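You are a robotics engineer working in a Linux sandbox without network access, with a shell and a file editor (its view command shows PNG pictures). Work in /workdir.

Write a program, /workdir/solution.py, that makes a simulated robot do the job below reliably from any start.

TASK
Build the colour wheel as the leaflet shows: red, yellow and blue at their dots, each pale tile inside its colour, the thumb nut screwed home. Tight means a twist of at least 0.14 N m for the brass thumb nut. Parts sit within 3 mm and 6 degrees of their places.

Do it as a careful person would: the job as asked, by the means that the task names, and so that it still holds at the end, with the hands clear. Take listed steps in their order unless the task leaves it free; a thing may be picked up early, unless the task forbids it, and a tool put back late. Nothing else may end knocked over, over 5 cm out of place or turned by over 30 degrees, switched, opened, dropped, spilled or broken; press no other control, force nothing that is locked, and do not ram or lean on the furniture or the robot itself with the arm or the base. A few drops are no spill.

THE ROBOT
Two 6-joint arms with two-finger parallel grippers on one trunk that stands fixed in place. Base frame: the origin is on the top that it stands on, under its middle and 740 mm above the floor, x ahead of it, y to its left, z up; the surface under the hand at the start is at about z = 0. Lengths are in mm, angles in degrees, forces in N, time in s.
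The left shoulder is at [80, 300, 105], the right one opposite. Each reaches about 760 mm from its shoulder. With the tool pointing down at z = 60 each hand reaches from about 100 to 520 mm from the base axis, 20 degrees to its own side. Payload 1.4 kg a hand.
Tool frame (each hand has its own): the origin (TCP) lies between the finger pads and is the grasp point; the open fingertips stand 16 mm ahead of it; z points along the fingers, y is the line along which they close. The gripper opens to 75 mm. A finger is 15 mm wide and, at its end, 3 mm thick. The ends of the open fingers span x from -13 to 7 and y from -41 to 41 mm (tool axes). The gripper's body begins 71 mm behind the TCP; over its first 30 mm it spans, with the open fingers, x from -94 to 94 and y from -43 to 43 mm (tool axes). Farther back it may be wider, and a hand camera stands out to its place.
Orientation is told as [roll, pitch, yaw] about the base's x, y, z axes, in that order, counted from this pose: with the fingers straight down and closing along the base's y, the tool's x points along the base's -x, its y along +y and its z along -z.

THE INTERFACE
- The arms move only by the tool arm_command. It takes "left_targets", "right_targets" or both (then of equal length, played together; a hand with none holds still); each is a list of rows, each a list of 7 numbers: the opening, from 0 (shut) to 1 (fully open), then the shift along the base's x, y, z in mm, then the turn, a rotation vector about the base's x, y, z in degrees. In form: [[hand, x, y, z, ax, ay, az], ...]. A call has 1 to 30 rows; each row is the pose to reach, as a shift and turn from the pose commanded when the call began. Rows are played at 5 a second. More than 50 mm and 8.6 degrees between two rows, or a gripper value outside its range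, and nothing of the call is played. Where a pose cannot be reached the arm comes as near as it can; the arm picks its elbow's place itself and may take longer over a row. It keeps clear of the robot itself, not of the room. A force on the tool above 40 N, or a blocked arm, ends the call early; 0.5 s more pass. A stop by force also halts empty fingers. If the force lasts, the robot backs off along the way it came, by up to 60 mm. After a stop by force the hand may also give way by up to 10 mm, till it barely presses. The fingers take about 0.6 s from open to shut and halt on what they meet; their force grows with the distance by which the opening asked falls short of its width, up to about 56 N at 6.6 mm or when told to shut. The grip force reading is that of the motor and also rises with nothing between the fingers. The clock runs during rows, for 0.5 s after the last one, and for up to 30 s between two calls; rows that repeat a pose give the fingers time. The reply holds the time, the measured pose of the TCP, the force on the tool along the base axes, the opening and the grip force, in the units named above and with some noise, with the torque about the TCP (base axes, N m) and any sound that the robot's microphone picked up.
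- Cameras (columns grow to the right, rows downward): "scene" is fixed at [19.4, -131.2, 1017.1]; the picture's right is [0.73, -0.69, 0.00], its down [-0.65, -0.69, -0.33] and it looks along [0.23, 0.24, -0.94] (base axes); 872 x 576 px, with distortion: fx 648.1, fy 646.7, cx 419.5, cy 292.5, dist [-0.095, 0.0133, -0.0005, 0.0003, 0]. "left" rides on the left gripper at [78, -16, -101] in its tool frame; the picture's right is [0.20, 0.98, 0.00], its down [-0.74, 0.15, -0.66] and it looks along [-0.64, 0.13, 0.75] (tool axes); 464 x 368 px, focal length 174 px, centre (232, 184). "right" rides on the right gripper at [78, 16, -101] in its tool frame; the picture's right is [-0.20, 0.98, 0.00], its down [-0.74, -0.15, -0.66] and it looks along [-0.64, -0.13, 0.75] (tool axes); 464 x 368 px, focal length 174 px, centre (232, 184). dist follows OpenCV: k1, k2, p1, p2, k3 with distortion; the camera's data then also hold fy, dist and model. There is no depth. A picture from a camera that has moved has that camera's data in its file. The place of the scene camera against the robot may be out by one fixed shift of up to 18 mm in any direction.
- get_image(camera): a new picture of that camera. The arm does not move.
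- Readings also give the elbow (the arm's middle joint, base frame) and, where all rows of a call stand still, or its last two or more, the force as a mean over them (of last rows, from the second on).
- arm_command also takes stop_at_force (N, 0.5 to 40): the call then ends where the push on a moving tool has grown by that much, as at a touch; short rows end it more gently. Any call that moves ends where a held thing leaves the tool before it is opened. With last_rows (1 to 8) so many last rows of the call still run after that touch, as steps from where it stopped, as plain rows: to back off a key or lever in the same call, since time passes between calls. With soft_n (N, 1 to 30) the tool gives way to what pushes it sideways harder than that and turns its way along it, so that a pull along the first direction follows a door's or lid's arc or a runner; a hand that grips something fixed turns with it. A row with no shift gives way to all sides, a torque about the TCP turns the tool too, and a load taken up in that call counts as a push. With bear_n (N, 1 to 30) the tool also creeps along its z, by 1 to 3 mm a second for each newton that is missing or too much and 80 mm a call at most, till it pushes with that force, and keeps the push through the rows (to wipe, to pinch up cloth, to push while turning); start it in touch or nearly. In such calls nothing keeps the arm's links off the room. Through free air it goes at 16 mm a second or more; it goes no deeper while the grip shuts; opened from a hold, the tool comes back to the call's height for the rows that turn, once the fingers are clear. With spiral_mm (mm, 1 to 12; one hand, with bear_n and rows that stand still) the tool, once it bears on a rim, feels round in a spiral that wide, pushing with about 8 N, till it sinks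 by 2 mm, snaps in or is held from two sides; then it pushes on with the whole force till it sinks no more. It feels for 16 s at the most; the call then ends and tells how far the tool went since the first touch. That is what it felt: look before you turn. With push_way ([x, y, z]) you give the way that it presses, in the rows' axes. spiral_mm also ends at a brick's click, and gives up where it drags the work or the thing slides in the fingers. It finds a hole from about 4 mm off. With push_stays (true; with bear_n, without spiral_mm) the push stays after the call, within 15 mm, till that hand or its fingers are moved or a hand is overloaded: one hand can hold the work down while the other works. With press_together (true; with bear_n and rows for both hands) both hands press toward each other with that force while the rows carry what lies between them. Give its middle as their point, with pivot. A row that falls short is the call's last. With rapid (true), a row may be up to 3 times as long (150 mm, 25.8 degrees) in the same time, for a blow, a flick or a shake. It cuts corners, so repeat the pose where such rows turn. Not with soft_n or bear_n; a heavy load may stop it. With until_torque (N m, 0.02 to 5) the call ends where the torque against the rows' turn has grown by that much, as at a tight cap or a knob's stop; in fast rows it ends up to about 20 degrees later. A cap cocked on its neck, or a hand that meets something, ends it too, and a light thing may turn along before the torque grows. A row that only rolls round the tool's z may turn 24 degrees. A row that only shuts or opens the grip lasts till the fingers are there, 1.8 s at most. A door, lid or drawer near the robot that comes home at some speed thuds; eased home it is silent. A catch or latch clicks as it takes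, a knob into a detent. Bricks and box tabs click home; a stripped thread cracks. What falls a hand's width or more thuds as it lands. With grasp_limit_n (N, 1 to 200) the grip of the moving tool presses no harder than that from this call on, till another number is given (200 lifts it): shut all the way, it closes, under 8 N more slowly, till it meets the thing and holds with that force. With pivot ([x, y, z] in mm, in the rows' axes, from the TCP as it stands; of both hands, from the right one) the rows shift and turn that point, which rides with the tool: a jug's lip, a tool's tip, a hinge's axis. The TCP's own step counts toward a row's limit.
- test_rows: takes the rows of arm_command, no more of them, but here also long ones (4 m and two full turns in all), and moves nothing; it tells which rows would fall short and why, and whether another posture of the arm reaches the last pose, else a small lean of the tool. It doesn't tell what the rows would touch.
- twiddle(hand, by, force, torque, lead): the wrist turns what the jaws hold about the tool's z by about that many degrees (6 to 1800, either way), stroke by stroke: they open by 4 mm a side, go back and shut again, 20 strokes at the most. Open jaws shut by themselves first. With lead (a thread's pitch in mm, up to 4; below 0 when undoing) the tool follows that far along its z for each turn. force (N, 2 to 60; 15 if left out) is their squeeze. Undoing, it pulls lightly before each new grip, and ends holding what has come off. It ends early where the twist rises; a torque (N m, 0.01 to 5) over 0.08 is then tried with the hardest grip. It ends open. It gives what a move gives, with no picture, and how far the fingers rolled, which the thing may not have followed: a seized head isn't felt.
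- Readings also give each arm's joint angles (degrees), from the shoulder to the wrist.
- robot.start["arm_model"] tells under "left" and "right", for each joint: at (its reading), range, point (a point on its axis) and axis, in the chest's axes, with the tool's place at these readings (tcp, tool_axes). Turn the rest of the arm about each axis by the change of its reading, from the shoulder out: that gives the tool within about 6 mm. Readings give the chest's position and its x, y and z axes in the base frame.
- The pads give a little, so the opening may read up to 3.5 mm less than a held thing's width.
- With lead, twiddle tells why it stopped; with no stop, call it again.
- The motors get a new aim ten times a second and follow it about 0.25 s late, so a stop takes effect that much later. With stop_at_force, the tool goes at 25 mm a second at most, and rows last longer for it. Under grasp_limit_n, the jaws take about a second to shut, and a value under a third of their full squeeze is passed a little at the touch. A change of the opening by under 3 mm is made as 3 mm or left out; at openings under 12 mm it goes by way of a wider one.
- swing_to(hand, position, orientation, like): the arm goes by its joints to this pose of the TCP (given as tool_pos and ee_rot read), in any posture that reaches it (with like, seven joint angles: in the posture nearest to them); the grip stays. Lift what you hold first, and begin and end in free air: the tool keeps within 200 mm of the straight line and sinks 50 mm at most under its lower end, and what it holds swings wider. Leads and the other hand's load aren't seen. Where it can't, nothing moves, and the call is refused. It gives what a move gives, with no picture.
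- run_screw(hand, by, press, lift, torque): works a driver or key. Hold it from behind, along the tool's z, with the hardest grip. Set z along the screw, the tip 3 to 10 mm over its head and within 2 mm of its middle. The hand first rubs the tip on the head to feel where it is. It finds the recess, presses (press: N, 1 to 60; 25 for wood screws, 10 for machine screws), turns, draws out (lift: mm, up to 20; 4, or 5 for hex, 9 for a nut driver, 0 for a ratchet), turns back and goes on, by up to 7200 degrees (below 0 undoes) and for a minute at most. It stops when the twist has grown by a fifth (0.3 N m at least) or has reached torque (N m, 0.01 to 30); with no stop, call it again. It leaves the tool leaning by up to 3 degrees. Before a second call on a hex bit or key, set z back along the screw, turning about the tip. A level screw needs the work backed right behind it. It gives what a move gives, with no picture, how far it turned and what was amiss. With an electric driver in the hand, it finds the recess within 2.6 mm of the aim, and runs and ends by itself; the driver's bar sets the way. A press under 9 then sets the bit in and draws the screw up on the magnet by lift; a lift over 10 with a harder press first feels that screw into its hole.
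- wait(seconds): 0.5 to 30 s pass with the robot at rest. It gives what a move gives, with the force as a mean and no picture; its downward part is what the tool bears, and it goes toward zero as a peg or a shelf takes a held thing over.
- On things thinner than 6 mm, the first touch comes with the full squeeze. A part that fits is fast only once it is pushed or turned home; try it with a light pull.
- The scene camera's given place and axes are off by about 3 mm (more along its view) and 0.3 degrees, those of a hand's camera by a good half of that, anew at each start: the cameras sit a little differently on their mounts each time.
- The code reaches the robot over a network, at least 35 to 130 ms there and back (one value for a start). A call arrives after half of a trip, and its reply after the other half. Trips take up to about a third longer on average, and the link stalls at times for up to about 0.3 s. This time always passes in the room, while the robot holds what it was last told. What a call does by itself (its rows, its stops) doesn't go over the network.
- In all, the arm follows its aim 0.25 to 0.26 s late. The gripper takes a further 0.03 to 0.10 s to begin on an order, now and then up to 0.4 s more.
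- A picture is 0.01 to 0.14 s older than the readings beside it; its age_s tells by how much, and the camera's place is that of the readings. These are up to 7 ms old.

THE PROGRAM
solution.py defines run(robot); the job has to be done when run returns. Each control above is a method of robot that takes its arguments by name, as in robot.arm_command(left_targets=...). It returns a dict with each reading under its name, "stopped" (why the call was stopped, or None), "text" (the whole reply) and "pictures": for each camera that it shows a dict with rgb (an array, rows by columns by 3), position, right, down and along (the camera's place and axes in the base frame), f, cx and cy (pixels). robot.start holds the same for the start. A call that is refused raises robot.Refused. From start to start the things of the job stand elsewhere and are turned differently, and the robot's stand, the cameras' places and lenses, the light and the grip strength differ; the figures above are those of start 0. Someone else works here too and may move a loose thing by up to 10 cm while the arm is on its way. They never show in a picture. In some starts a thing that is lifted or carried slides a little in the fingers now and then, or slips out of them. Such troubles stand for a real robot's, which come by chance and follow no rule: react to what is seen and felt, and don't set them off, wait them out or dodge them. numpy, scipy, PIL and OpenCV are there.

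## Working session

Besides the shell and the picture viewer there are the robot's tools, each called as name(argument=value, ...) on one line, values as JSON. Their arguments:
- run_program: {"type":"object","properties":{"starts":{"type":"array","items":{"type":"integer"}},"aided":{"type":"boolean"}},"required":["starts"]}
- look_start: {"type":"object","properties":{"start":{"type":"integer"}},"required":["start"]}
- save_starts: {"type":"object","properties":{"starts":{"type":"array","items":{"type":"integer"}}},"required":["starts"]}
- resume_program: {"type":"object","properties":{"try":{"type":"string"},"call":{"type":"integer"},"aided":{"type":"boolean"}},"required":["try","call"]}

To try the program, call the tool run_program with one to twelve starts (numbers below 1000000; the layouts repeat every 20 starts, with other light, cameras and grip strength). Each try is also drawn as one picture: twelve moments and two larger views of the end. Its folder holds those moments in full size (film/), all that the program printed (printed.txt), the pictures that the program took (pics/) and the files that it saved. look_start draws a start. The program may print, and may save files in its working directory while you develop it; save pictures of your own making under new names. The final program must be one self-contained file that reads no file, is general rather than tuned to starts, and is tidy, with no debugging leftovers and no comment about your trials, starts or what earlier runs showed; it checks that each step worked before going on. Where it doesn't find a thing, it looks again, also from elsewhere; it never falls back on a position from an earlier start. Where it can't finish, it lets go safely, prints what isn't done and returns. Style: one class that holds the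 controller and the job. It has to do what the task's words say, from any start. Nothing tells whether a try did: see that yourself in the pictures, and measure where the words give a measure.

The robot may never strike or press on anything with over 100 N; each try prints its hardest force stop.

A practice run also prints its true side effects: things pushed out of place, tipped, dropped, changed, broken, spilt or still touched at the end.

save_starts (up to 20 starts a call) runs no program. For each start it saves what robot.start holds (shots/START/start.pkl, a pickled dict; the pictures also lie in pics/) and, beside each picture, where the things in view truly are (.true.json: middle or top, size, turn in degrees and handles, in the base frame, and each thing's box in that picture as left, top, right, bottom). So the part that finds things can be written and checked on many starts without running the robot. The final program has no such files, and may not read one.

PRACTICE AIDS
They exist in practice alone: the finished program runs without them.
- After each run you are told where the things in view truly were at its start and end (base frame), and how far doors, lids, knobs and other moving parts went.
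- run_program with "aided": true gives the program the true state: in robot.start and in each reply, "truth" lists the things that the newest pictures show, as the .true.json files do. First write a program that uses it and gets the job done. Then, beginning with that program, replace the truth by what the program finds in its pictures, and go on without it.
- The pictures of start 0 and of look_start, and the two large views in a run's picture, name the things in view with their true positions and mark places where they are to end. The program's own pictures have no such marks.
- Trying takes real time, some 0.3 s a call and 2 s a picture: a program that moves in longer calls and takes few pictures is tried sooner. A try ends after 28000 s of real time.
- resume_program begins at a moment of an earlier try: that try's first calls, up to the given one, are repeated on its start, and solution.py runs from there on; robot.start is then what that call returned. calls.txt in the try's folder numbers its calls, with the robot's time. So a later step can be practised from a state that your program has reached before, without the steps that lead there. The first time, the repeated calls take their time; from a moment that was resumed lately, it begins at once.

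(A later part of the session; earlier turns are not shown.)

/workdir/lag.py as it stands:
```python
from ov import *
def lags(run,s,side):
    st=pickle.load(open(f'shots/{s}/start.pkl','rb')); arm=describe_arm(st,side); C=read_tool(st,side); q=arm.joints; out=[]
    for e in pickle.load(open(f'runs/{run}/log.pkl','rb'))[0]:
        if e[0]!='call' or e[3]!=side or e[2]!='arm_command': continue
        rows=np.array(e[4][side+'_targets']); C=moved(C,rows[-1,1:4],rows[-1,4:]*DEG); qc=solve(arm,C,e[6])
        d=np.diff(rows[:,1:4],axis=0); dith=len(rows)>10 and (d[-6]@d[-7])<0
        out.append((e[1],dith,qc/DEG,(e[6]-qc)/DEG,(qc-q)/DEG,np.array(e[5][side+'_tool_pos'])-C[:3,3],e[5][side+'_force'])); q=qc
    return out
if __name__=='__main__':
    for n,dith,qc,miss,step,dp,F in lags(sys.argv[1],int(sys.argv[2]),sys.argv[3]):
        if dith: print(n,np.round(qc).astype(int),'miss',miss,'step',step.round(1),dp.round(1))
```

```bash
cd /workdir && cat src/c_job.py
```

```text
def list_parts():
    """The parts in the leaflet's order, each with its seat in the board's frame and how far it sinks into it."""
    def part(name, shape, seat, travel, colour=None):
        return SimpleNamespace(name=name, shape=shape, seat=seat, travel=travel, colour=colour,
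                               pose=None, worth=0.0, placed=False)

    depth, post = LATTICE_Z - POCKET_Z, POST_Z - LATTICE_Z
    parts = [part(f"{kind} {colour} tile", shape, level_pose(0, 0, 0, POCKETS[colour] * DEG)
                  @ level_pose(shape.seat_radius, 0, -depth, 0), depth, colour)
             for kind, shape in (("large", LARGE), ("pale", SMALL)) for colour in TILE_ORDER]
    z = 0.0
    for name, shape in (("spacer", SPACER), ("pointer", POINTER), ("thumb nut", NUT)):
        parts.append(part(name, shape, level_pose(0, 0, z, POCKETS["orange"] * DEG), post - z))
        z += shape.top
    return parts


def looks_like(part, colour):
    """Whether a hue, saturation and brightness are this part's."""
    hue, saturation, value = colour
    if part.shape is POINTER:
        return value < 0.36
    if part.shape is SPACER:
        return 12 < hue < 45 and 0.25 < saturation < 0.66 and value > 0.2
    if part.shape is NUT:
        return 25 < hue < 65 and saturation > 0.6
    nearest = min(HUES, key=lambda name: abs(wrap(HUES[name] - hue, 360)))
    return nearest == part.colour and saturation > (0.4 if part.shape is LARGE else 0.08)


def upright(x, y, z, yaw, lean=0.0):
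    """A tool pose with the fingers down, or leaning away from the camera."""
    return level_pose(x, y, z, yaw) @ DOWN @ pose_of(turn=(0, -lean, 0))


class ColourWheel:
    """The controller of both arms, and the job."""

    def __init__(self, robot):
        self.robot, self.reply = robot, robot.start
        self.arms = [describe_arm(robot.start, side) for side in ("left", "right")]
        self.parts = list_parts()
        self.held, self.grip = None, None       # the part in hand, and its pose in the tool's frame
        self.homes = []                         # where the parts lay at first

    # ---------------------------------------------------------------------------------------- moving

    def call(self, control, arm, **arguments):
        self.reply = getattr(self.robot, control)(**arguments)
        read = np.radians(self.reply[arm.side + "_joint angles"])[JOINTS]
        arm.joints = solve(arm, read_tool(self.reply, arm.side), read)
        self.log('call', control, arm, arguments)  #DEV

    def width(self, arm):
        return self.reply[arm.side + "_width"]

    def tool(self, arm):
        return true_tool(arm, arm.joints)

    def play(self, arm, path, **options):
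        """Send an arm along these joint readings, about one row for each. False if it was stopped."""
        poses = [arm.aim]
        for joints in path:
            last, pose = poses[-1], forward(arm, joints)[0]
            shift, turn = pose[:3, 3] - last[:3, 3], turn_of(pose @ inverse(last))
            steps = int(max(np.linalg.norm(shift) / 48, np.linalg.norm(turn) / (8.3 * DEG))) + 1
            poses += [moved(last, shift * k / steps, turn * k / steps) for k in range(1, steps + 1)]
        poses.pop(0)
        while poses:
            rows = []
            while poses and len(rows) < 30:
                turn = turn_of(poses[0] @ inverse(arm.aim)) / DEG
                if np.linalg.norm(turn) > 165:
                    break
                last = poses.pop(0)
                rows.append(np.r_[arm.opening / OPEN, last[:3, 3] - arm.aim[:3, 3], turn].tolist())
            self.call("arm_command", arm, **{arm.side + "_targets": rows}, **options)
            arm.aim = last
            if self.reply["stopped"]:
                arm.aim = read_tool(self.reply, arm.side)
                return False
        return True

    def aimed(self, arm):
        return solve(arm, arm.aim, arm.joints)

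    def ease_along(self, arm, legs, fade=10, dither=1.0):
        """Short moves, each a pose and its number of rows, with a dither that keeps the joints from sticking."""
        poses = [true_tool(arm, self.aimed(arm))]
        for pose, rows in legs:
            poses += [between(poses[-1], pose, k / rows) for k in range(1, rows + 1)]
        path = [joints_leaning(arm, pose) for pose in poses[1:]]
        if any(joints is None for joints in path):
            return False
        path += path[-1:] * fade
        done = self.play(arm, [joints + dither * DITHER * (-1) ** k * min(1, (len(path) - 1 - k) / fade)
                               for k, joints in enumerate(path)])
        self.note('ease miss', np.r_[self.tool(arm)[:3, 3] - pose[:3, 3], turn_of(self.tool(arm) @ inverse(pose)) / DEG], 'F', self.reply[arm.side + '_force'])  #DEV
        return done

    def ease_to(self, arm, tool):
        """A short move through free air, from which the arm's lag is learnt."""
        distance = np.linalg.norm(tool[:3, 3] - self.tool(arm)[:3, 3])
        if self.ease_along(arm, [(tool, int(distance / 7) + 1)]):
            read = read_tool(self.reply, arm.side)
            lag = read[:3, 3] - arm.aim[:3, 3]
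            arm.aim = moved(arm.aim, np.where(abs(lag) > 4, 0.8, [0.5, 0.5, 0.2]) * lag,
                            0.4 * turn_of(read @ inverse(arm.aim)))

    def touch_down(self, arm, tool):
        """Lower the hand till it rests lightly on something that is expected at this pose."""
        for beyond in (6, 11):
            self.ease_along(arm, [(moved(tool, (0, 0, -beyond)), 5)], 6)
            if self.tool(arm)[2, 3] > tool[2, 3] - beyond + 3.5:
                return True
        return False

    def vertical(self, arm, start, z, pace=20.0):
        """Joint readings that take the tool from a pose straight up or down to a height."""
        heights = np.linspace(start[2, 3], z, int(abs(z - start[2, 3]) / pace) + 2)[1:]
        return [joints_leaning(arm, at_height(start, height)) for height in heights]

    def cruising_height(self, arm, tool):
        """The TCP height at which the hand and its load pass over the knobs and, near it, over the post."""
        below, span = (self.held.shape.grip_z, max(50, self.held.shape.span)) if self.held else (16, 50)
        near = np.clip((span + 80 - gap(tool, arm.board)) / 50, 0, 1) if arm.board is not None else 1
        return below + 54 + 36 * near

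    def travel(self, arm, goal):
        """Up, across and down to a tool pose. False if the arm didn't get there."""
        if arm.parked:
            for other in self.arms:
                if not other.parked:
                    self.park(other)
        arm.parked = False
        here = true_tool(arm, self.aimed(arm))
        above = [at_height(pose, max(pose[2, 3], self.cruising_height(arm, pose))) for pose in (here, goal)]
        first, last = (joints_leaning(arm, pose) for pose in above)
        if first is None or last is None:
            return False
        path = self.vertical(arm, here, above[0][2, 3]) + [first]
        steps = int(max(gap(here, goal) / 32, abs(last - first).max() / (7 * DEG))) + 2
        for share in np.linspace(0, 1, steps + 1)[1:]:
            pose = true_tool(arm, first + (last - first) * share)
            pose[0, 3] = min(pose[0, 3], max(here[0, 3], goal[0, 3]) + 5)
            z = (1 - share) * above[0][2, 3] + share * above[1][2, 3]
            path.append(joints_leaning(arm, at_height(pose, max(z, self.cruising_height(arm, pose)))))
        path += [last] + self.vertical(arm, above[1], goal[2, 3])
        self.play(arm, [joints for joints in path + path[-1:] if joints is not None])
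        return np.linalg.norm(self.tool(arm)[:3, 3] - goal[:3, 3]) < 16

    def rise(self, arm, by, pace=10.0):
        here = true_tool(arm, self.aimed(arm))
        path = self.vertical(arm, here, self.tool(arm)[2, 3] + by, pace)
        self.play(arm, [joints for joints in path + path[-1:] if joints is not None])

    def set_jaws(self, arm, opening, **options):
        arm.opening = opening
        self.call("arm_command", arm, **{arm.side + "_targets": [[opening / OPEN, 0, 0, 0, 0, 0, 0]] * 2}, **options)

    def park(self, arm):
        """Move a hand out of the other one's way."""
        arm.parked = False
        self.travel(arm, upright(330, arm.sign * 450, 120, arm.sign * 0.4))
        arm.parked = True

    # --------------------------------------------------------------------------------------- looking

    def look(self, arm):
        picture = self.robot.get_image(camera=arm.side)["pictures"][arm.side]
        arm.joints = solve(arm, read_camera(picture) @ inverse(arm.mount), arm.joints)
        tool = self.tool(arm)
        view = make_view(picture, tool @ true_mount(arm), tool, self.width(arm) + 1)
        self.log('view', arm, picture, view)  #DEV
        return view

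    def find_board(self, arm, view, spread=0.5):
        """Bring the board's pose up to date from a picture; spread is how far (degrees) the hand may lean."""
        sigma = (10, 10, 4 * spread, spread, spread, 10)
        fit = fit_edges(view, None, levelled(arm.board, LATTICE_Z), sigma, (6, 4, 2.5, 1.5, 1.5))
        if fit.share < 0.6 or fit.count < 100:
            self.note('board lost', fit.share, fit.count)  #DEV
            fit = spot_board(view, self.tool(arm)[:3, 3], [np.zeros(2)])
        if fit is None:
            return False
        arm.board = fit.pose
        self.log('fit', None, fit)  #DEV
        return True

    def viewpoint(self, arm, target, turn, lean, z=125):
        """A tool pose that looks at a target, turned by so much from the arm's own heading."""
        yaw = bearing(arm, target) + turn
        place = target[:2, 3] - (40 + 200 * lean) * np.array([np.cos(yaw), np.sin(yaw)])
        base = arm.points[0, :2]
        radius = np.linalg.norm(place - base)
        return upright(*(base + (place - base) * np.clip(radius, 210, 390) / radius), z, yaw, lean)

    def fit_errors(self, arm, sightings, touched=False):
        """Choose the arm's errors so that all sightings show one level board. Gives the worst misfit."""
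        spread = np.r_[np.array([0.6, 0.6, 0.6, 4, 3, 2]) * DEG, [2] * 3, [0.15 * DEG] * 3, 15]
        noise = np.array([0.8, 0.8, 0.5, 0.1 * DEG, 0.1 * DEG, 0.2 * DEG])

        def boards(errors):
            return [true_tool(arm, joints, errors) @ true_mount(arm, errors) @ seen for joints, seen in sightings]

        def misfits(values):
            board = inverse(level_pose(values[13], values[14], LATTICE_Z, values[15]))
            tip = carry(inverse(true_mount(arm, values[:13]) @ sightings[-1][1]), np.array([0, 0, TIP]))
            return np.concatenate([offset_of(board @ pose) / noise for pose in boards(values[:13])]
                                  + [[touched * tip[2] / 0.2], values[:13] / spread])

        last = boards(arm.errors)[-1]
        result = least_squares(misfits, np.r_[arm.errors, last[:2, 3], yaw_of(last)], x_scale="jac")
        arm.errors = result.x[:13]
        arm.board = boards(arm.errors)[-1]
        self.note('calib', arm.side, arm.errors[:6] / DEG, arm.errors[6:9], arm.errors[12], 'worst', abs(result.fun[:-13]).max(), 'board', arm.board[:3, 3], yaw_of(arm.board) / DEG)  #DEV
        return abs(result.fun[:-13]).max()

    def calibrate(self, arm):
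        """Learn an arm's errors from several views of the board."""
        tilts = [np.array([a, b]) * DEG for a in (-4, 0, 4) for b in (-4, 0, 4)]
        for x, y in ((310, 100), (260, 40), (330, 180), (240, 140)):
            self.travel(arm, upright(x, arm.sign * y, 140, -arm.sign * 0.4))
            view = self.look(arm)
            fit = spot_board(view, self.tool(arm)[:3, 3], tilts)
            if fit is None:
                continue
            sightings = [(arm.joints, inverse(view.pose) @ fit.pose)]
            worst = self.fit_errors(arm, sightings)
            for turn, lean, z in ((75, 0, 125), (0, -12, 110), (-75, 0, 125), (0, 18, 125)):
                self.travel(arm, self.viewpoint(arm, arm.board, turn * DEG, lean * DEG, z))
                view = self.look(arm)
                if self.find_board(arm, view, 3 / len(sightings)):
                    sightings.append((arm.joints, inverse(view.pose) @ arm.board))
                    worst = self.fit_errors(arm, sightings)
            if len(sightings) >= 4 and worst < 5 and self.touch_rim(arm):
                sightings.append((arm.joints, inverse(self.tool(arm) @ true_mount(arm)) @ arm.board))
                worst = self.fit_errors(arm, sightings, True)
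                self.rise(arm, 30)
                if worst < 5:
                    return
        raise RuntimeError("the board can't be found")

    def touch_rim(self, arm):
        """Rest the shut fingertips on the board's rim and look at the board from there."""
        heading = bearing(arm, arm.board)
        x, y = arm.board[:2, 3] - DOT_RADIUS * np.array([np.cos(heading), np.sin(heading)])
        tool = upright(x, y, LATTICE_Z + TIP, heading)
        arm.opening = 0
        self.travel(arm, moved(tool, (0, 0, 20)))
        self.ease_to(arm, moved(tool, (0, 0, 9)))
        done = self.touch_down(arm, tool) and self.find_board(arm, self.look(arm))
        self.note('rim', done, (inverse(arm.board) @ self.tool(arm))[:3, 3])  #DEV
        return done

    def recognise(self, arm, view, wanted):
        """Note where the wanted parts lie in a picture, if it shows them better than any before."""
        centre = carry(self.tool(arm), np.array([-10.0, 0, 0]))
        for shape in (LARGE, SMALL, SPACER, POINTER, NUT):
            alike = [part for part in wanted if part.shape is shape]
            for fit in spot_parts(view, shape, TRAY_Z, centre, 140, 12) if alike else []:
                whole = len(part_edges(shape, carry(inverse(fit.pose), view.pose[:3, 3]))[0])
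                worth = fit.share * np.sqrt(fit.count / whole)
                for part in alike:
                    if (looks_like(part, fit.colour) and worth > max(0.62, part.worth)
                            and gap(fit.pose, arm.board) > BOARD_RADIUS):
                        part.pose, part.worth = fit.pose, worth
                        self.log('fit', shape, fit)  #DEV
                        self.note('  saw', part.name, worth, fit.pose[:3, 3], yaw_of(fit.pose) / DEG, fit.colour)  #DEV

    def survey(self, arm):
        """Look over the tray on this arm's side of the board."""
        middle = arm.board[1, 3] + arm.sign * 265
        arm.opening = OPEN
        for x, y, lean in ((380, -50, 0), (250, -50, -12), (250, 50, -12), (380, 50, 0)):
            self.travel(arm, upright(x, middle + arm.sign * y, 90, 0, lean * DEG))
            self.recognise(arm, self.look(arm), self.parts)

    def search(self, part):
        """Look for a part that isn't where it was."""
        self.note('search', part.name)  #DEV
        last, part.pose, part.worth = part.pose, None, 0.0
        places = [np.array([x, y]) for x in (230, 360) for y in range(-480, 481, 120)]
        if last is not None:
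            places.sort(key=lambda place: np.linalg.norm(place - last[:2, 3]))
        for x, y in places:
            arm = self.arms[int(y < 0)]
            arm.opening = OPEN
            self.travel(arm, self.viewpoint(arm, level_pose(x + 40, y, 0, 0), 0, -8 * DEG, 100))
            self.recognise(arm, self.look(arm), [part])
            if part.worth > 0.75:
                break
        if part.pose is None:
            raise RuntimeError(f"the {part.name} can't be found")

    # -------------------------------------------------------------------------------------- planning

    def strain(self, arm, tool):
        """How awkward a tool pose is: near a joint's limit, the arm's base, the mast or the leaflet."""
        corners = carry(tool, BODY)
        if (np.linalg.norm(corners[:, :2] - arm.points[0, :2], axis=1).min() < 85
                or np.linalg.norm(corners[:, :2], axis=1).min() < 60):
            return np.inf
        room = leeway(arm, joints_for(arm, tool))
        overhang = (corners[:, 0] - 0.55 * corners[:, 2]).max() - np.sort(np.array(self.homes)[:, 0])[-2] - 35
        return (7 * DEG / room) ** 2 + max(0, overhang) / 5 if room > 3.5 * DEG else np.inf

    def grasps(self, shape):
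        """Ways to hold a part, each with a cost."""
        yaws = np.arange(-180, 180, 15)
        if shape is SMALL:
            yaws = yaws[abs(yaws) < 110]
        if shape is POINTER:
            yaws = [0, 180]
        return [(grasp_of(shape, yaw * DEG, lean * DEG), (lean / 11) ** 2, lean)
                for lean in (0, 10, 20, 30) for yaw in yaws]

    def best_move(self, part, source, targets, height, upright_only=False):
        """The cheapest (cost, arm, grasp, target) that takes a part from a pose to one of the targets."""
        best = (np.inf, None, None, None)
        for arm in self.arms:
            for grasp, cost, lean in self.grasps(part.shape):
                if cost >= best[0] or (lean and upright_only):
                    break
                if part.shape.period == 0 and part.shape is not None:
                    pass
                cost += self.strain(arm, moved(source @ grasp, (0, 0, 20)))
                for target in targets(arm) if cost < best[0] else []:
                    total = cost + self.strain(arm, moved(target @ grasp, (0, 0, height)))
                    if total < best[0]:
                        best = (total, arm, grasp, target)
        return best

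    def seats(self, arm, part):
        """The poses in which a part sits right."""
        period = part.shape.period or np.pi / 6
        return [arm.board @ part.seat @ level_pose(0, 0, 0, yaw) for yaw in np.arange(0, 2 * np.pi - 1e-6, period)]

    def free_spot(self, part):
        """The roomiest place on the table between the mast and the board."""
        board = self.arms[0].board[:2, 3]
        others = self.homes + [other.pose[:2, 3] for other in self.parts
                               if other.pose is not None and other is not part and not other.placed]

        def room(place):
            return min(np.linalg.norm(place) - 60, np.linalg.norm(place - board) - BOARD_RADIUS,
                       np.linalg.norm(others - place, axis=1).min() - 70, 75) + place[0] / 50

        return max((np.array([x, y]) for x in range(110, 250, 10) for y in range(-100, 101, 10)), key=room)

    def plan(self, part):
        """The arm, grasp and target for a part's next move, and whether that only sets it down on the way."""
        def direct(source):
            return self.best_move(part, source, lambda arm: self.seats(arm, part), part.travel + 5, part.shape is NUT)

        cost, *move = direct(part.pose)
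        relay = False
        if cost > 4:
            x, y = self.free_spot(part)
            for yaw in np.arange(0, part.shape.period or 1e-3, np.pi / 6):
                stop = level_pose(x, y, 0, yaw)
                onward = direct(stop)[0] + 3.5
                if onward < cost:
                    stops = [stop @ level_pose(0, 0, 0, k) for k in np.arange(0, 6.28, part.shape.period or np.pi / 6)]
                    first, *way = self.best_move(part, part.pose, lambda arm: stops, 10)
                    if first + onward < cost:
                        cost, move, relay = first + onward, way, True
        if cost == np.inf:
            raise RuntimeError(f"the {part.name} is out of reach")
        self.note('plan', part.name, move[0].side, 'cost', cost, 'yaw', yaw_of(move[1] @ DOWN) / DEG, 'lean', tilt_of(move[1]) / DEG, 'relay', relay)  #DEV
        return (*move, relay)

    # -------------------------------------------------------------------------------------- handling

    def refit(self, arm, view, part):
        """Bring a lying part's pose up to date if it is still about where it was."""
        fit = fit_edges(view, part.shape, part.pose, (8, 8, 1.5, 0.7, 0.7, 8), (6, 4, 2.5, 1.5, 1.5))
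        self.note('refit', fit.share, fit.count, offset_of(inverse(part.pose) @ fit.pose)[:3], 'z', fit.pose[2, 3], colour_of(view, part.shape, fit.pose))  #DEV
        self.log('fit', part.shape, fit)  #DEV
        if fit.share < 0.65 or fit.count < 30 or not looks_like(part, colour_of(view, part.shape, fit.pose)):
            return False
        part.pose = fit.pose
        return True

    def pick(self, arm, part, grasp):
        """Take a part from where it lies. False if it has to be tried anew."""
        arm.opening = 2 * part.shape.radius + 24
        self.travel(arm, moved(part.pose @ grasp, (0, 0, 32)))
        view = self.look(arm)
        if not self.refit(arm, view, part):
            part.worth = 0.0
            self.recognise(arm, view, [part])
            if not part.worth:
                self.search(part)
            return False
        for _ in range(3):
            self.ease_to(arm, moved(levelled(part.pose, part.pose[2, 3]) @ grasp, (0, 0, 8)))
            if not self.refit(arm, self.look(arm), part):
                self.rise(arm, 30)
                return False
            if gap(self.tool(arm), part.pose @ grasp) < 3:
                break
        lying = levelled(part.pose, part.pose[2, 3])
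        touched = self.touch_down(arm, lying @ grasp)
        lying[2, 3] = self.tool(arm)[2, 3] - grasp[2, 3]
        self.set_jaws(arm, 0)
        grip = inverse(self.tool(arm)) @ lying
        self.note('shut', self.width(arm), 'touched', touched, 'z', lying[2, 3], 'seen', part.pose[2, 3], 'off', (grasp @ grip)[:3, 3])  #DEV
        grip[1, 3] = 0
        self.held, self.grip = part, grip
        if self.holding(arm):
            self.rise(arm, 30)
            if self.check_grip(arm, self.look(arm)):
                return True
        self.let_go(arm)
        return False

    def holding(self, arm):
        return abs(self.width(arm) + 1.5 - 2 * self.held.shape.radius) < 4

    def let_go(self, arm):
        """Open the jaws a little and draw them up."""
        part, self.held = self.held, None
        part.pose = self.tool(arm) @ self.grip
        self.set_jaws(arm, 2 * part.shape.radius + 11)
        self.rise(arm, 30)

    def check_grip(self, arm, view):
        """Measure how the held part sits in the fingers, and hide it in the view. False if it's gone."""
        shape, tool = self.held.shape, self.tool(arm)
        if not self.holding(arm):
            return False
        fit = fit_edges(view, shape, tool @ self.grip, (4, 4, 0.3, 0.4, 0.4, 8))
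        self.log('fit', shape, fit)  #DEV
        self.note('grip', fit.share, fit.count, 'change', offset_of(inverse(tool @ self.grip) @ fit.pose) / [1, 1, 1, DEG, DEG, DEG], 'at', (inverse(tool) @ fit.pose)[:3, 3])  #DEV
        self.grip = inverse(tool) @ fit.pose
        outline = [raised(circle(16) * shape.radius, z) for z in (shape.foot, shape.top)]
        cover(view.hidden, project(view, carry(fit.pose, np.vstack(outline))), 3)
        if shape.plate:
            outline = [raised(shape.points, z) for z in shape.plate]
            cover(view.hidden, project(view, carry(fit.pose, np.vstack(outline))), 3)
        return True

    def hand_for(self, target, height=0.0):
        """The tool pose that holds the part so high over a target."""
        return moved(target @ inverse(self.grip), (0, 0, height))

    def set_down(self, arm, target):
        self.travel(arm, self.hand_for(target, 15))
        self.touch_down(arm, self.hand_for(target))
        self.let_go(arm)

    def line_up(self, arm, seat):
        """Hold the part just over its seat, going by pictures that show both. False if either is lost."""
        part = self.held
        for _ in range(5):
            self.ease_to(arm, self.hand_for(arm.board @ seat, part.travel + 3))
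            view = self.look(arm)
            if not self.check_grip(arm, view) or not self.find_board(arm, view):
                return False
            miss = offset_of(inverse(arm.board @ seat) @ self.tool(arm) @ self.grip)
            self.note('lineup', miss / [1, 1, 1, DEG, DEG, DEG], 'board', arm.board[:3, 3], turn_of(arm.board) / DEG)  #DEV
            if np.hypot(*miss[:2]) < 0.9 and (part.shape.hole or abs(miss[5]) < 0.8 * DEG):
                break
        return True

    def insert(self, arm, target):
        """Bring the held part to its seat and leave it there."""
        part = self.held
        seat = inverse(arm.board) @ target
        self.travel(arm, self.hand_for(target, part.travel + 10))
        view = self.look(arm)
        if self.check_grip(arm, view) and self.find_board(arm, view):
            for attempt in range(5):
                if not self.line_up(arm, seat):
                    break
                target = arm.board @ seat
                self.ease_to(arm, self.hand_for(target, part.travel - 10), 1.5, free=False)
                height = (inverse(target) @ self.tool(arm) @ self.grip)[2, 3]
                self.note('height', height, 'attempt', attempt)  #DEV
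                self.probe(arm, seat)  #DEV
                if height < part.travel - 6:
                    self.ease_to(arm, self.hand_for(target, -3), 4, free=False)
                    self.note('final height', (inverse(target) @ self.tool(arm) @ self.grip)[2, 3])  #DEV
                    self.let_go(arm)
                    return self.is_seated(arm, part, seat)
        raise RuntimeError(f"the {part.name} doesn't go in")

    def is_seated(self, arm, part, seat):
        view = self.look(arm)
        self.find_board(arm, view)
        fit = fit_edges(view, part.shape, arm.board @ seat, (3, 3, 3, 3, 3, 3))
        self.log('fit', part.shape, fit)  #DEV
        miss = offset_of(inverse(arm.board @ seat) @ fit.pose)
        self.note('seated', fit.share, fit.count, miss / [1, 1, 1, DEG, DEG, DEG])  #DEV
        return True

    def install(self, part):
        for _ in range(8):
            if part.pose is None:
                self.search(part)
            arm, grasp, target, relay = self.plan(part)
            if not self.pick(arm, part, grasp):
                continue
            if relay:
                self.set_down(arm, target)
            elif self.insert(arm, target):
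                part.placed = True
                return
        raise RuntimeError(f"the {part.name} isn't in its place")

    def build(self):
        for arm in self.arms:
            arm.parked = True
        for arm in self.arms:
            self.calibrate(arm)
            self.survey(arm)
        self.homes = [part.pose[:2, 3] for part in self.parts if part.pose is not None]
        for part in self.parts[:14]:
            self.install(part)
            self.checkpoint(part.name)  #DEV


def run(robot):
    ColourWheel(robot).build()
```

```bash
cd /workdir && cat exp_in.py && cat ov.py && cat stiff.py && ls runs && ls runs/007_start0 && cat runs/007_start0/notes.txt | head -150
```

```text
def MAIN(job):
    self=job; arm=self.arms[0]; rng=np.random.default_rng(int(self.reply['left_tool_pos'][0]*10))
    for a in self.arms: a.parked=True
    self.calibrate(arm); self.arms[1].board=arm.board; self.survey(arm)
    self.homes=[p.pose[:2,3] for p in self.parts if p.pose is not None]
    self.arms.pop()
    for part in (self.parts[1], self.parts[10]):
        for k in range(3):
            arm,grasp,target,relay=self.plan(part)
            if self.pick(arm,part,grasp): break
        seat=part.seat
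        self.travel(arm,self.hand_for(arm.board@seat,25)); view=self.look(arm); self.check_grip(arm,view); self.find_board(arm,view)
        def hand(x=0,y=0,z=0,tilt=0,e=np.eye(4)): return arm.board@seat@e@pose_of((x,y,z),(0,-tilt*DEG,0))@inverse(self.grip)
        def state(): return offset_of(inverse(arm.board@seat)@self.tool(arm)@self.grip)/[1,1,1,DEG,DEG,DEG]
        def see():
            view=self.look(arm); g=self.grip; self.check_grip(arm,view); self.grip=g; self.find_board(arm,view)
        for off in ((6,0),(0,6)):
            self.ease_to(arm,hand(*off,16)); self.touch_down(arm,hand(*off,7)); see(); self.note('RESULT wall',part.name,state())
        for trial in range(16):
            kind='ABCD'[trial%4]
            if trial%4==0: err=rng.choice([-1,1],3)*rng.uniform(.3,1,3)*[1.6,2,1.5]
            e=level_pose(err[0],err[1],0,err[2]*DEG)
            tilt,d,dith={'A':(0,0,1),'B':(7,3,1),'C':(7,3,.5),'D':(10,4.5,1)}[kind]
            self.ease_to(arm,hand(d,0,18,tilt,e)); see(); s0=state()
            if kind=='A': self.ease_along(arm,[(hand(0,0,-5,0,e),14)],8)
            else:
                self.ease_along(arm,[(hand(d,0,3,tilt,e),6),(hand(-2.5,0,1,tilt,e),8),(hand(-1,0,-5,0,e),6)],8,dith)
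            b=arm.board; see(); s=state()
            self.note('RESULT',kind,'err',err,'from',s0-[d,0,0,0,-tilt,0],'to',s,'board moved',offset_of(inverse(b)@arm.board)[[0,1,5]]/[1,1,DEG])
            self.rise(arm,14,4)
        self.set_down(arm,at_height(level_pose(*part.pose[:3,3],yaw_of(part.pose)),4))
"""ov.py run pic... : overlay the logged fits, enlarged"""
import sys,pickle,glob
exec(open('src/a_head.py').read()+open('src/b_arm.py').read())
np.set_printoptions(precision=2,suppress=True,linewidth=190)
def load(run):
    ev=pickle.load(open(f'runs/{run}/log.pkl','rb'))[0]
    files=sorted(f for f in glob.glob(f'runs/{run}/pics/*.png') if not f.split('/')[-1].startswith('000_'))
    V={}
    for e in ev:
        if e[0]=='view': V[e[1]]=SimpleNamespace(n=e[1],side=e[2],cam=e[3],pose=e[4],tool=e[5],width=e[6],joints=e[7],fits=[],file=files[len(V)])
        if e[0]=='fit' and e[1] in V: V[e[1]].fits.append(e[2:])
    return V
def rgb(v): return cv2.imread(v.file)[...,::-1].copy()
def view_of(v): return make_view(dict(v.cam,rgb=rgb(v)),v.pose,v.tool,v.width+1)
def draw(v,fits=None,box=(120,70,350,240),s=3,mark=True):
    view=view_of(v); im=cv2.resize(rgb(v),None,fx=s,fy=s,interpolation=cv2.INTER_CUBIC)
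    for f in (v.fits if fits is None else fits) if mark else []:
        P=part_edges(globals()[f[0]],carry(inverse(f[1]),v.pose[:3,3]))[0] if f[0] else BOARD_EDGES[0]
        u=project(view,carry(f[1],P)); u=u[sample(view.hidden,u,1)==0]
        for p in (u+.5)*s-.5: cv2.circle(im,tuple(np.round(p*8).astype(int)),9,(0,255,255) if f[0] else (255,0,255),-1,cv2.LINE_AA,3)
    im=im[box[1]*s:box[3]*s,box[0]*s:box[2]*s].copy(); cv2.putText(im,str(v.n),(5,22),0,.8,(255,0,0),2); return im
def sheet(ims,cols=2,name='tmp/a.png'):
    ims=ims+[ims[0]*0]*(-len(ims)%cols)
    cv2.imwrite(name,np.vstack([np.hstack(ims[k:k+cols]) for k in range(0,len(ims),cols)])[...,::-1])
if __name__=='__main__':
    V=load(sys.argv[1]); full='-f' in sys.argv; raw='-r' in sys.argv
    N=[int(a) for a in sys.argv[2:] if a[0]!='-']
    sheet([draw(V[n],box=(0,0,464,270),s=1,mark=not raw) if full else draw(V[n],mark=not raw) for n in N],3 if full else 2)
from lag import *
for run,s,side in (('007_start0',0,'left'),('007_start1',1,'left'),('007_start9',9,'left'),('007_start13',13,'left'),('006_start1',1,'right'),('006_start9',9,'right')):
    st=pickle.load(open(f'shots/{s}/start.pkl','rb')); arm=describe_arm(st,side)
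    ev={e[1]:e for e in pickle.load(open(f'runs/{run}/log.pkl','rb'))[0] if e[0]=='call'}; M=[];T=[];DI=[]
    for n,dith,qc,miss,step,dp,F in lags(run,s,side):
        e=ev[n]; J=forward(arm,e[6])[1]; T.append(J.T@np.r_[np.array(F)/1000,e[5][side+'_ft_torque']]); M.append(miss); DI.append(dith)
    M,T=np.array(M),np.array(T); out=[]
    for j in range(6):
        A=np.c_[M[:,j],np.ones(len(M))]; c=np.linalg.lstsq(A,T[:,j],rcond=None)[0]; out.append('%.3f(%.2f,r%.2f)'%(c[0],c[1],np.corrcoef(M[:,j],T[:,j])[0,1]))
    P=M[~np.array(DI)]
    print(run,side,*out,'\n   plain |miss| 80%',np.percentile(abs(P),80,axis=0),'mean',P.mean(0))
002_start17
003_start0
004_start13
004_start6
005_start2
005_start5
006_start0
006_start1
006_start9
007_start0
007_start1
007_start13
007_start9
calls.txt
film
film.png
log.pkl
notes.txt
pics
printed.txt
solution.py
   3.2 c2 p1 calib left [-0.00 -0.09 -0.09 -3.69 0.61 -0.02] [-0.00 0.01 -0.01] 0.50 worst 0.02 board [386.79 117.75 19.50] 1.57
   7.9 c4 p2 calib left [0.00 -0.18 -0.08 -3.65 0.63 -1.19] [1.83 0.72 0.72] 0.48 worst 0.79 board [389.52 118.76 19.10] 0.72
  12.2 c6 p3 calib left [0.00 -0.22 -0.09 -3.57 0.64 -0.81] [1.57 0.94 0.94] 0.16 worst 1.05 board [389.92 119.52 19.58] 0.93
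  16.5 c8 p4 calib left [-0.00 -0.25 -0.11 -3.47 0.58 -1.02] [1.63 1.06 0.92] -0.32 worst 1.10 board [389.23 119.56 19.49] 0.51
  20.7 c10 p5 calib left [-0.00 0.19 -0.15 -3.87 0.58 -1.03] [1.67 1.09 1.07] 2.45 worst 1.13 board [390.91 118.33 19.28] 0.64
  27.7 c12 p5 ease miss [-0.52 0.26 -0.67 0.23 0.18 -0.15] F [-0.70 -0.40 0.00]
  30.6 c13 p5 ease miss [0.02 -0.45 5.21 -0.27 -0.34 -0.15] F [-0.90 0.90 3.80]
  30.6 c14 p6 rim True [-91.75 51.89 15.29]
  30.6 c14 p6 calib left [-0.00 0.14 -0.40 -3.57 0.57 -1.00] [1.72 0.64 1.61] 1.76 worst 1.22 board [390.23 118.22 19.51] 0.58
  35.8 c17 p7   saw large blue tile 0.98 [379.92 432.91 2.53] 14.42 [221.16 0.61 0.72]
  35.8 c17 p7   saw large yellow tile 0.91 [285.62 436.39 3.51] 169.97 [50.15 0.66 0.97]
  35.8 c17 p7   saw pale purple tile 1.00 [349.62 313.01 1.71] 160.03 [280.05 0.18 0.90]
  35.8 c17 p7   saw pale green tile 0.90 [416.30 317.44 3.79] -19.87 [96.63 0.26 0.52]
  35.8 c17 p7   saw spacer 0.96 [486.91 313.33 1.37] 0.00 [28.08 0.47 0.45]
  41.4 c19 p8   saw pale green tile 0.91 [415.65 317.83 2.20] -21.22 [101.77 0.22 0.71]
  41.4 c19 p8   saw pale red tile 0.97 [348.23 313.75 2.72] 159.98 [321.11 0.20 0.45]
  46.1 c21 p9   saw large yellow tile 0.92 [285.07 436.25 3.76] 170.19 [45.40 0.77 0.68]
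  46.1 c21 p9   saw pale red tile 0.98 [282.29 314.42 2.00] 29.92 [7.15 0.27 0.98]
  46.1 c21 p9   saw thumb nut 0.62 [290.89 438.26 3.51] -0.00 [39.41 0.77 0.51]
  51.0 c23 p10   saw large orange tile 0.94 [475.93 431.98 3.07] -11.94 [22.02 0.73 0.61]
  51.0 c23 p10   saw pale green tile 0.99 [418.58 314.17 1.49] -20.31 [106.37 0.20 0.87]
  51.0 c23 p10 plan large yellow tile left cost 0.18 yaw -180.00 lean 0.00 relay False
  56.2 c25 p11 refit 0.98 144 [-1.96 -0.34 -0.45] z 3.33 [48.71 0.72 0.97]
  59.8 c26 p11 ease miss [-0.26 -0.80 0.54 0.04 0.05 -0.11] F [-0.30 -1.00 0.00]
  59.8 c27 p12 refit 0.99 135 [-0.12 1.07 0.36] z 3.68 [48.02 0.76 0.93]
  62.7 c28 p12 ease miss [-0.05 0.77 7.14 0.42 -0.02 0.14] F [1.10 -0.40 6.10]
  63.9 c29 p12 shut 11.60 touched True z 4.82 seen 3.68 off [-0.15 1.16 -0.19]
  65.6 c31 p13 grip 0.97 105 change [0.78 -0.39 -0.18 -0.06 0.44 -0.43] at [0.62 0.39 26.37]
  71.7 c33 p14 grip 0.99 105 change [-0.03 0.03 -0.09 -0.01 0.01 0.02] at [0.59 0.35 26.46]
  75.1 c34 p14 ease miss [0.08 0.76 -0.30 0.27 0.08 0.20] F [-1.30 0.90 -0.40]
  77.9 c35 p14 ease miss [0.90 -0.57 6.99 -0.36 -0.49 -0.01] F [1.20 0.30 2.80]
  77.9 c36 p15 grip 0.97 105 change [-0.10 -0.08 -0.24 -0.06 0.27 -0.24] at [0.48 0.43 26.71]
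  77.9 c36 p15 RESULT wall large yellow tile [6.98 1.70 7.85 0.61 -0.13 -0.14]
  81.1 c37 p15 ease miss [-1.38 0.27 -0.24 0.14 0.05 -0.20] F [-1.70 1.30 -0.90]
  83.9 c38 p15 ease miss [1.06 -0.82 6.56 -0.50 -0.52 -0.01] F [0.00 -0.20 2.30]
  83.9 c39 p16 grip 0.93 105 change [-0.06 0.05 -0.18 -0.06 0.20 -0.07] at [0.53 0.30 26.64]
  83.9 c39 p16 RESULT wall large yellow tile [1.50 8.18 7.71 0.77 -0.19 -0.04]
  87.3 c40 p16 ease miss [0.24 0.73 -2.95 0.27 0.24 0.24] F [0.20 0.20 -1.60]
  87.3 c41 p17 grip 0.95 105 change [0.03 0.04 -0.10 -0.04 0.08 -0.18] at [0.62 0.32 26.56]
  92.5 c42 p17 ease miss [0.32 -0.26 12.66 -0.92 -0.45 0.04] F [-1.80 1.00 4.30]
  92.5 c43 p18 grip 0.93 106 change [0.06 0.02 -0.00 -0.08 0.24 -0.71] at [0.65 0.34 26.47]
  92.5 c43 p18 RESULT A err [1.51 -1.91 0.84] from [0.05 -1.69 14.74 -0.26 0.14 1.09] to [1.66 -0.39 7.86 0.91 -0.75 1.03] board moved [-0.21 -0.30 -0.16]
  97.8 c45 p18 ease miss [-0.30 -0.65 -1.04 0.16 0.02 -0.06] F [1.20 -0.10 -1.40]
  97.8 c46 p19 grip 0.96 106 change [-0.09 -0.13 -0.26 -0.02 0.38 -0.60] at [0.49 0.48 26.73]
 104.2 c47 p19 ease miss [-1.42 -3.22 12.24 -1.90 0.27 0.09] F [0.50 0.20 5.10]
 104.2 c48 p20 grip 0.96 107 change [0.03 -0.23 -0.03 -0.23 0.35 -0.71] at [0.62 0.59 26.49]
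 104.2 c48 p20 RESULT B err [1.51 -1.91 0.84] from [3.30 -1.64 16.50 -0.02 0.20 0.51] to [4.78 -0.50 7.78 0.72 -2.12 1.12] board moved [-0.06 -0.16 -0.16]
 109.3 c50 p20 ease miss [0.53 0.14 -0.50 0.30 -0.23 -0.18] F [1.00 -0.30 0.40]
 109.3 c51 p21 grip 0.95 106 change [-0.02 0.06 -0.11 -0.03 0.35 -0.53] at [0.58 0.29 26.57]
 115.7 c52 p21 ease miss [-0.18 -3.40 12.45 -2.40 0.17 0.08] F [-0.60 1.70 4.00]
 115.7 c53 p22 grip 0.98 105 change [-0.06 0.23 -0.38 -0.02 0.20 -0.53] at [0.53 0.12 26.84]
 115.7 c53 p22 RESULT C err [1.51 -1.91 0.84] from [2.02 -1.21 17.07 0.23 0.63 0.45] to [3.95 0.62 7.86 1.02 -2.48 1.23] board moved [-0.22 -0.97 -0.27]
 121.1 c55 p22 ease miss [-0.10 -0.46 -0.85 0.04 0.24 0.14] F [1.70 -1.60 -0.30]
 121.1 c56 p23 grip 0.95 107 change [-0.08 -0.11 -0.35 -0.08 0.38 -0.72] at [0.51 0.46 26.81]
 127.6 c57 p23 ease miss [-1.03 -3.22 12.49 -2.20 0.17 0.00] F [-0.40 1.00 4.50]
 127.6 c58 p24 grip 0.95 107 change [0.04 -0.30 -0.02 -0.25 0.39 -0.97] at [0.62 0.65 26.49]
 127.6 c58 p24 RESULT D err [1.51 -1.91 0.84] from [2.55 -1.32 16.55 0.01 0.11 0.78] to [5.15 -0.57 7.81 0.84 -2.31 1.01] board moved [0.21 -0.15 -0.14]
 132.8 c60 p24 ease miss [0.48 -0.07 1.25 -0.33 -0.20 0.27] F [-1.40 1.10 -0.20]
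 132.8 c61 p25 grip 0.94 107 change [0.09 -0.02 -0.21 -0.09 0.02 -0.70] at [0.68 0.37 26.67]
 138.0 c62 p25 ease miss [1.17 -1.18 12.32 -1.14 -0.51 -0.27] F [0.20 1.20 4.50]
 138.0 c63 p26 grip 0.92 107 change [0.06 -0.09 -0.12 -0.22 0.28 -0.67] at [0.65 0.44 26.58]
 138.0 c63 p26 RESULT A err [1.31 -1.40 -1.18] from [1.94 -0.31 18.50 0.45 0.08 -1.06] to [1.72 1.56 7.64 1.07 -0.96 -1.26] board moved [-0.55 -0.89 -0.16]
 143.3 c65 p26 ease miss [0.08 -0.67 0.52 -0.14 -0.14 -0.04] F [-1.20 0.10 0.20]
 143.3 c66 p27 grip 0.93 105 change [0.01 0.15 -0.13 -0.10 0.32 -0.62] at [0.60 0.20 26.60]
 149.7 c67 p27 ease miss [-0.86 -3.05 12.48 -1.92 0.28 -0.11] F [-0.60 0.90 4.70]
 149.7 c68 p28 grip 0.96 107 change [0.01 -0.12 -0.21 -0.14 0.28 -0.94] at [0.60 0.47 26.67]
 149.7 c68 p28 RESULT B err [1.31 -1.40 -1.18] from [3.55 -0.76 18.27 0.26 0.02 -1.52] to [3.95 -0.25 7.91 0.63 -2.17 -1.09] board moved [-0.06 -0.57 -0.22]
 155.0 c70 p28 ease miss [0.17 -0.36 -0.02 0.03 -0.06 -0.13] F [-1.00 -0.50 -0.90]
 155.0 c71 p29 grip 0.93 107 change [-0.03 0.04 -0.22 -0.10 0.40 -0.83] at [0.56 0.31 26.69]
 161.4 c72 p29 ease miss [0.88 -1.14 11.79 -1.88 -0.13 -0.32] F [2.00 0.60 5.10]
 161.4 c73 p30 grip 0.92 105 change [0.08 0.20 -0.10 -0.11 0.23 -0.64] at [0.67 0.16 26.56]
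 161.4 c73 p30 RESULT C err [1.31 -1.40 -1.18] from [2.01 -0.92 17.43 0.08 0.33 -1.53] to [1.34 0.97 7.17 0.98 -1.80 -1.32] board moved [-0.35 -0.54 -0.14]
 166.8 c75 p30 ease miss [-1.11 0.73 -1.29 0.14 0.18 -0.13] F [-0.30 0.10 -1.20]
 166.8 c76 p31 grip 0.94 107 change [-0.03 -0.04 -0.32 -0.10 0.32 -0.91] at [0.56 0.39 26.78]
 173.3 c77 p31 ease miss [0.92 -0.73 12.05 -1.43 -0.25 -0.21] F [1.80 1.90 4.10]
 173.3 c78 p32 grip 0.92 106 change [0.09 0.14 -0.07 -0.08 0.23 -0.85] at [0.68 0.22 26.53]
 173.3 c78 p32 RESULT D err [1.31 -1.40 -1.18] from [1.75 -2.64 16.17 -0.26 0.19 -1.42] to [1.30 0.84 7.33 0.91 -1.31 -1.22] board moved [-0.12 -0.29 -0.13]
 178.5 c80 p32 ease miss [0.65 -0.48 0.86 -0.06 -0.12 -0.11] F [-0.40 -0.30 -0.30]
 178.5 c81 p33 grip 0.96 107 change [0.13 0.02 -0.22 -0.08 -0.10 -0.98] at [0.72 0.34 26.68]
 183.7 c82 p33 ease miss [1.25 -1.17 12.54 -0.93 -0.88 -0.14] F [-0.70 0.30 4.30]
 183.7 c83 p34 grip 0.94 104 change [-0.07 0.24 -0.45 0.09 0.19 -0.77] at [0.52 0.11 26.91]
 183.7 c83 p34 RESULT A err [-0.95 0.67 0.51] from [0.21 1.84 18.45 0.24 0.08 0.30] to [0.26 3.11 7.83 1.26 -0.53 0.35] board moved [-0.03 0.26 0.04]
 188.9 c85 p34 ease miss [-0.41 0.43 -0.66 0.06 0.12 0.11] F [0.00 -0.80 0.70]
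 188.9 c86 p35 grip 0.96 106 change [-0.01 0.02 -0.22 -0.06 0.30 -0.89] at [0.58 0.33 26.68]
 195.4 c87 p35 ease miss [-0.95 -2.54 11.85 -1.82 0.05 -0.40] F [-1.10 2.20 3.40]
 195.4 c88 p36 grip 0.90 106 change [-0.00 -0.03 -0.11 -0.14 0.27 -0.72] at [0.59 0.38 26.57]
 195.4 c88 p36 RESULT B err [-0.95 0.67 0.51] from [-1.44 0.60 16.88 -0.08 0.03 0.67] to [1.72 1.80 7.52 0.85 -1.95 0.25] board moved [0.24 -0.07 -0.10]
 200.8 c90 p36 ease miss [-0.22 -0.60 0.03 -0.14 -0.01 -0.18] F [0.60 -0.80 0.00]
 200.8 c91 p37 grip 0.94 106 change [-0.06 0.00 -0.24 -0.03 0.32 -0.91] at [0.53 0.35 26.70]
 207.2 c92 p37 ease miss [-0.62 -3.33 12.18 -2.58 0.39 -0.41] F [1.10 0.30 5.30]
 207.2 c93 p38 grip 0.99 106 change [-0.07 0.10 -0.38 0.02 0.19 -1.10] at [0.52 0.25 26.84]
 207.2 c93 p38 RESULT C err [-0.95 0.67 0.51] from [-0.14 1.27 17.49 0.24 0.12 0.27] to [2.56 2.22 7.52 0.88 -2.76 0.26] board moved [0.21 -0.33 -0.12]
 212.6 c95 p38 ease miss [-0.11 -0.15 0.27 0.03 -0.09 -0.12] F [-1.50 0.80 -0.20]
 212.6 c96 p39 grip 0.95 107 change [-0.06 -0.01 -0.27 -0.10 0.39 -1.09] at [0.53 0.36 26.73]
 219.0 c97 p39 ease miss [-0.70 -2.91 12.25 -2.02 0.20 -0.21] F [0.00 1.00 3.50]
 219.0 c98 p40 grip 0.97 107 change [-0.05 0.12 -0.40 0.01 0.14 -1.20] at [0.54 0.23 26.87]
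 219.0 c98 p40 RESULT D err [-0.95 0.67 0.51] from [-0.44 1.31 17.60 0.20 0.29 0.31] to [2.32 2.08 7.56 0.75 -2.17 0.37] board moved [0.22 0.09 -0.05]
 224.2 c100 p40 ease miss [0.85 0.19 -1.25 -0.13 0.25 0.34] F [0.90 -0.90 -0.60]
 224.2 c101 p41 grip 0.94 107 change [0.11 0.06 -0.19 -0.10 -0.03 -1.22] at [0.70 0.29 26.65]
 229.4 c102 p41 ease miss [-0.25 0.83 5.38 -0.20 -0.45 0.09] F [-0.50 0.90 0.90]
 229.4 c103 p42 grip 0.76 104 change [0.25 0.74 0.33 -0.02 0.09 -1.23] at [0.86 -0.38 26.13]
 229.4 c103 p42 RESULT A err [0.68 -0.76 0.82] from [0.11 -0.01 16.57 -0.01 -0.01 1.06] to [0.00 -0.78 0.31 0.50 0.02 0.97] board moved [-0.07 -0.37 -0.05]
 234.5 c105 p42 ease miss [0.93 0.29 -0.47 -0.05 -0.19 0.07] F [2.60 -2.30 0.10]
 234.5 c106 p43 grip 0.96 106 change [-0.10 0.04 -0.24 -0.10 0.40 -1.28] at [0.49 0.32 26.70]
 240.8 c107 p43 ease miss [-0.80 -3.06 12.52 -1.83 0.07 -0.01] F [0.10 1.00 4.20]
 240.8 c108 p44 grip 0.94 106 change [-0.02 -0.08 0.06 -0.21 0.38 -1.65] at [0.57 0.43 26.40]
 240.8 c108 p44 RESULT B err [0.68 -0.76 0.82] from [1.78 0.39 17.45 0.24 0.04 0.62] to [3.06 1.02 7.77 0.87 -1.98 1.03] board moved [-0.31 -0.63 -0.20]
 246.1 c110 p44 ease miss [0.09 -0.49 -0.96 0.13 0.12 -0.11] F [0.60 -0.10 0.00]
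 246.1 c111 p45 grip 0.96 106 change [-0.10 0.07 -0.16 -0.07 0.47 -1.59] at [0.49 0.29 26.62]
 252.4 c112 p45 ease miss [-1.01 -2.14 12.25 -2.07 0.26 -0.01] F [1.40 0.30 5.00]
 252.4 c113 p46 grip 0.98 107 change [-0.09 -0.15 -0.23 -0.09 0.31 -1.89] at [0.49 0.50 26.69]
 252.4 c113 p46 RESULT C err [0.68 -0.76 0.82] from [1.99 -0.22 16.69 0.04 0.25 0.49] to [2.99 0.12 7.77 0.73 -2.28 0.93] board moved [-0.22 -0.42 -0.14]
 257.9 c115 p46 ease miss [-0.26 0.99 -0.99 0.20 0.06 0.04] F [0.50 0.00 -1.40]
 257.9 c116 p47 grip 0.94 107 change [-0.12 -0.00 -0.24 -0.09 0.38 -1.69] at [0.47 0.35 26.70]
 264.3 c117 p47 ease miss [-1.43 -2.41 12.36 -1.64 0.11 -0.12] F [-1.80 1.90 4.80]
 264.3 c118 p48 grip 0.96 107 change [-0.07 -0.11 -0.18 -0.07 0.26 -2.03] at [0.52 0.47 26.64]
 264.3 c118 p48 RESULT D err [0.68 -0.76 0.82] from [0.78 -1.02 16.57 0.13 0.40 0.68] to [3.17 0.02 7.93 0.71 -1.85 0.94] board moved [0.06 -0.51 -0.20]
 275.8 c121 p48 ease miss [0.14 -1.22 7.03 -0.28 0.13 0.21] F [0.60 0.40 3.50]
 278.7 c123 p48 plan pale green tile left cost 0.21 yaw 105.00 lean 0.00 relay False
 283.9 c125 p49 refit 0.95 105 [-1.96 0.64 0.34] z 1.80 [107.36 0.21 0.76]
 287.6 c126 p49 ease miss [0.21 0.21 2.71 0.01 -0.30 0.22] F [0.50 0.00 -0.20]
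 287.6 c127 p50 refit 0.97 107 [-0.85 1.32 -0.40] z 1.41 [107.81 0.23 0.65]
 290.6 c128 p50 ease miss [0.05 -1.15 4.22 -0.45 -0.35 -0.09] F [-0.20 -0.40 0.00]
 291.8 c129 p50 shut 30.60 touched True z -0.37 seen 1.41 off [-0.81 1.15 -0.41]
 294.5 c131 p50 plan pale green tile left cost 0.20 yaw 105.00 lean 0.00 relay False
 296.6 c133 p51 refit 0.94 119 [-1.66 0.85 1.24] z 0.88 [95.98 0.23 0.66]
 300.1 c134 p51 ease miss [-0.02 -0.72 1.10 0.03 -0.16 -0.26] F [-1.30 0.20 -0.50]
 300.1 c135 p52 refit 0.88 93 [-0.16 -1.08 0.35] z 1.21 [101.32 0.24 0.51]
 303.1 c136 p52 ease miss [1.27 0.09 8.45 -0.34 -0.88 -0.05] F [-1.10 0.80 3.20]
 304.5 c137 p52 shut 11.40 touched True z 3.66 seen 1.21 off [-0.22 0.90 -0.39]
 306.1 c139 p53 grip 0.74 54 change [-0.18 -1.48 -0.02 0.03 -0.09 -2.59] at [0.46 0.55 26.42]
 317.1 c142 p54 grip 0.80 60 change [0.27 -1.22 0.05 0.05 0.03 -2.85] at [1.70 0.66 26.39]
 320.4 c143 p54 ease miss [-0.07 0.32 0.40 0.22 0.42 0.03] F [0.10 -0.10 0.20]
 323.3 c144 p54 ease miss [1.16 0.07 7.05 -0.09 -0.45 0.20] F [1.70 -0.30 3.00]
 323.3 c145 p55 grip 0.80 59 change [-0.09 -0.45 0.06 -0.05 0.01 0.99] at [2.09 0.90 26.33]
 323.3 c145 p55 RESULT wall pale green tile [5.02 0.89 8.19 0.04 0.61 -0.04]
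 326.4 c146 p55 ease miss [-0.45 -0.19 1.20 -0.00 -0.04 0.01] F [-1.90 0.80 -1.00]
 329.3 c147 p55 ease miss [1.00 -0.62 6.76 -0.21 -0.56 -0.10] F [0.00 -0.60 2.40]
 329.3 c148 p56 grip 0.84 58 change [-0.19 -0.46 0.06 -0.04 -0.02 1.39] at [2.06 1.00 26.33]
 329.3 c148 p56 RESULT wall pale green tile [-1.79 6.61 7.89 0.21 0.56 -0.16]
 332.4 c149 p56 ease miss [-1.04 0.38 -1.61 0.31 0.45 -0.08] F [-0.40 0.00 -0.40]
 332.4 c150 p57 grip 0.82 60 change [-0.21 -0.49 0.03 -0.05 -0.07 1.36] at [2.08 1.03 26.36]
 337.6 c151 p57 ease miss [1.26 -0.41 12.18 -0.31 -0.89 0.04] F [1.70 -0.90 6.50]
 337.6 c152 p58 grip 0.80 61 change [-0.02 -0.41 0.07 -0.04 0.02 0.44] at [2.07 0.82 26.32]
 337.6 c152 p58 RESULT A err [-1.25 1.27 1.43] from [-0.63 1.31 16.15 -0.25 -0.38 1.36] to [-2.98 1.79 7.82 0.31 0.88 1.41] board moved [0.32 -0.17 0.03]
 342.9 c154 p58 ease miss [0.66 -0.58 0.91 -0.05 -0.29 0.01] F [-0.20 -0.30 -0.50]
 342.9 c155 p59 grip 0.73 60 change [0.05 -0.39 -0.01 0.01 0.05 0.37] at [2.09 0.76 26.40]
 349.3 c156 p59 ease miss [-1.48 0.71 11.55 -0.33 -0.10 -0.31] F [-1.40 1.30 5.10]
 349.3 c157 p60 grip 0.77 61 change [0.34 -0.22 0.08 -0.08 -0.18 -0.17] at [2.02 0.42 26.32]
 349.3 c157 p60 RESULT B err [-1.25 1.27 1.43] from [-3.62 2.45 18.28 0.34 0.50 1.47] to [-0.20 -0.66 6.96 0.28 -0.23 1.20] board moved [0.94 -1.57 -0.12]
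```

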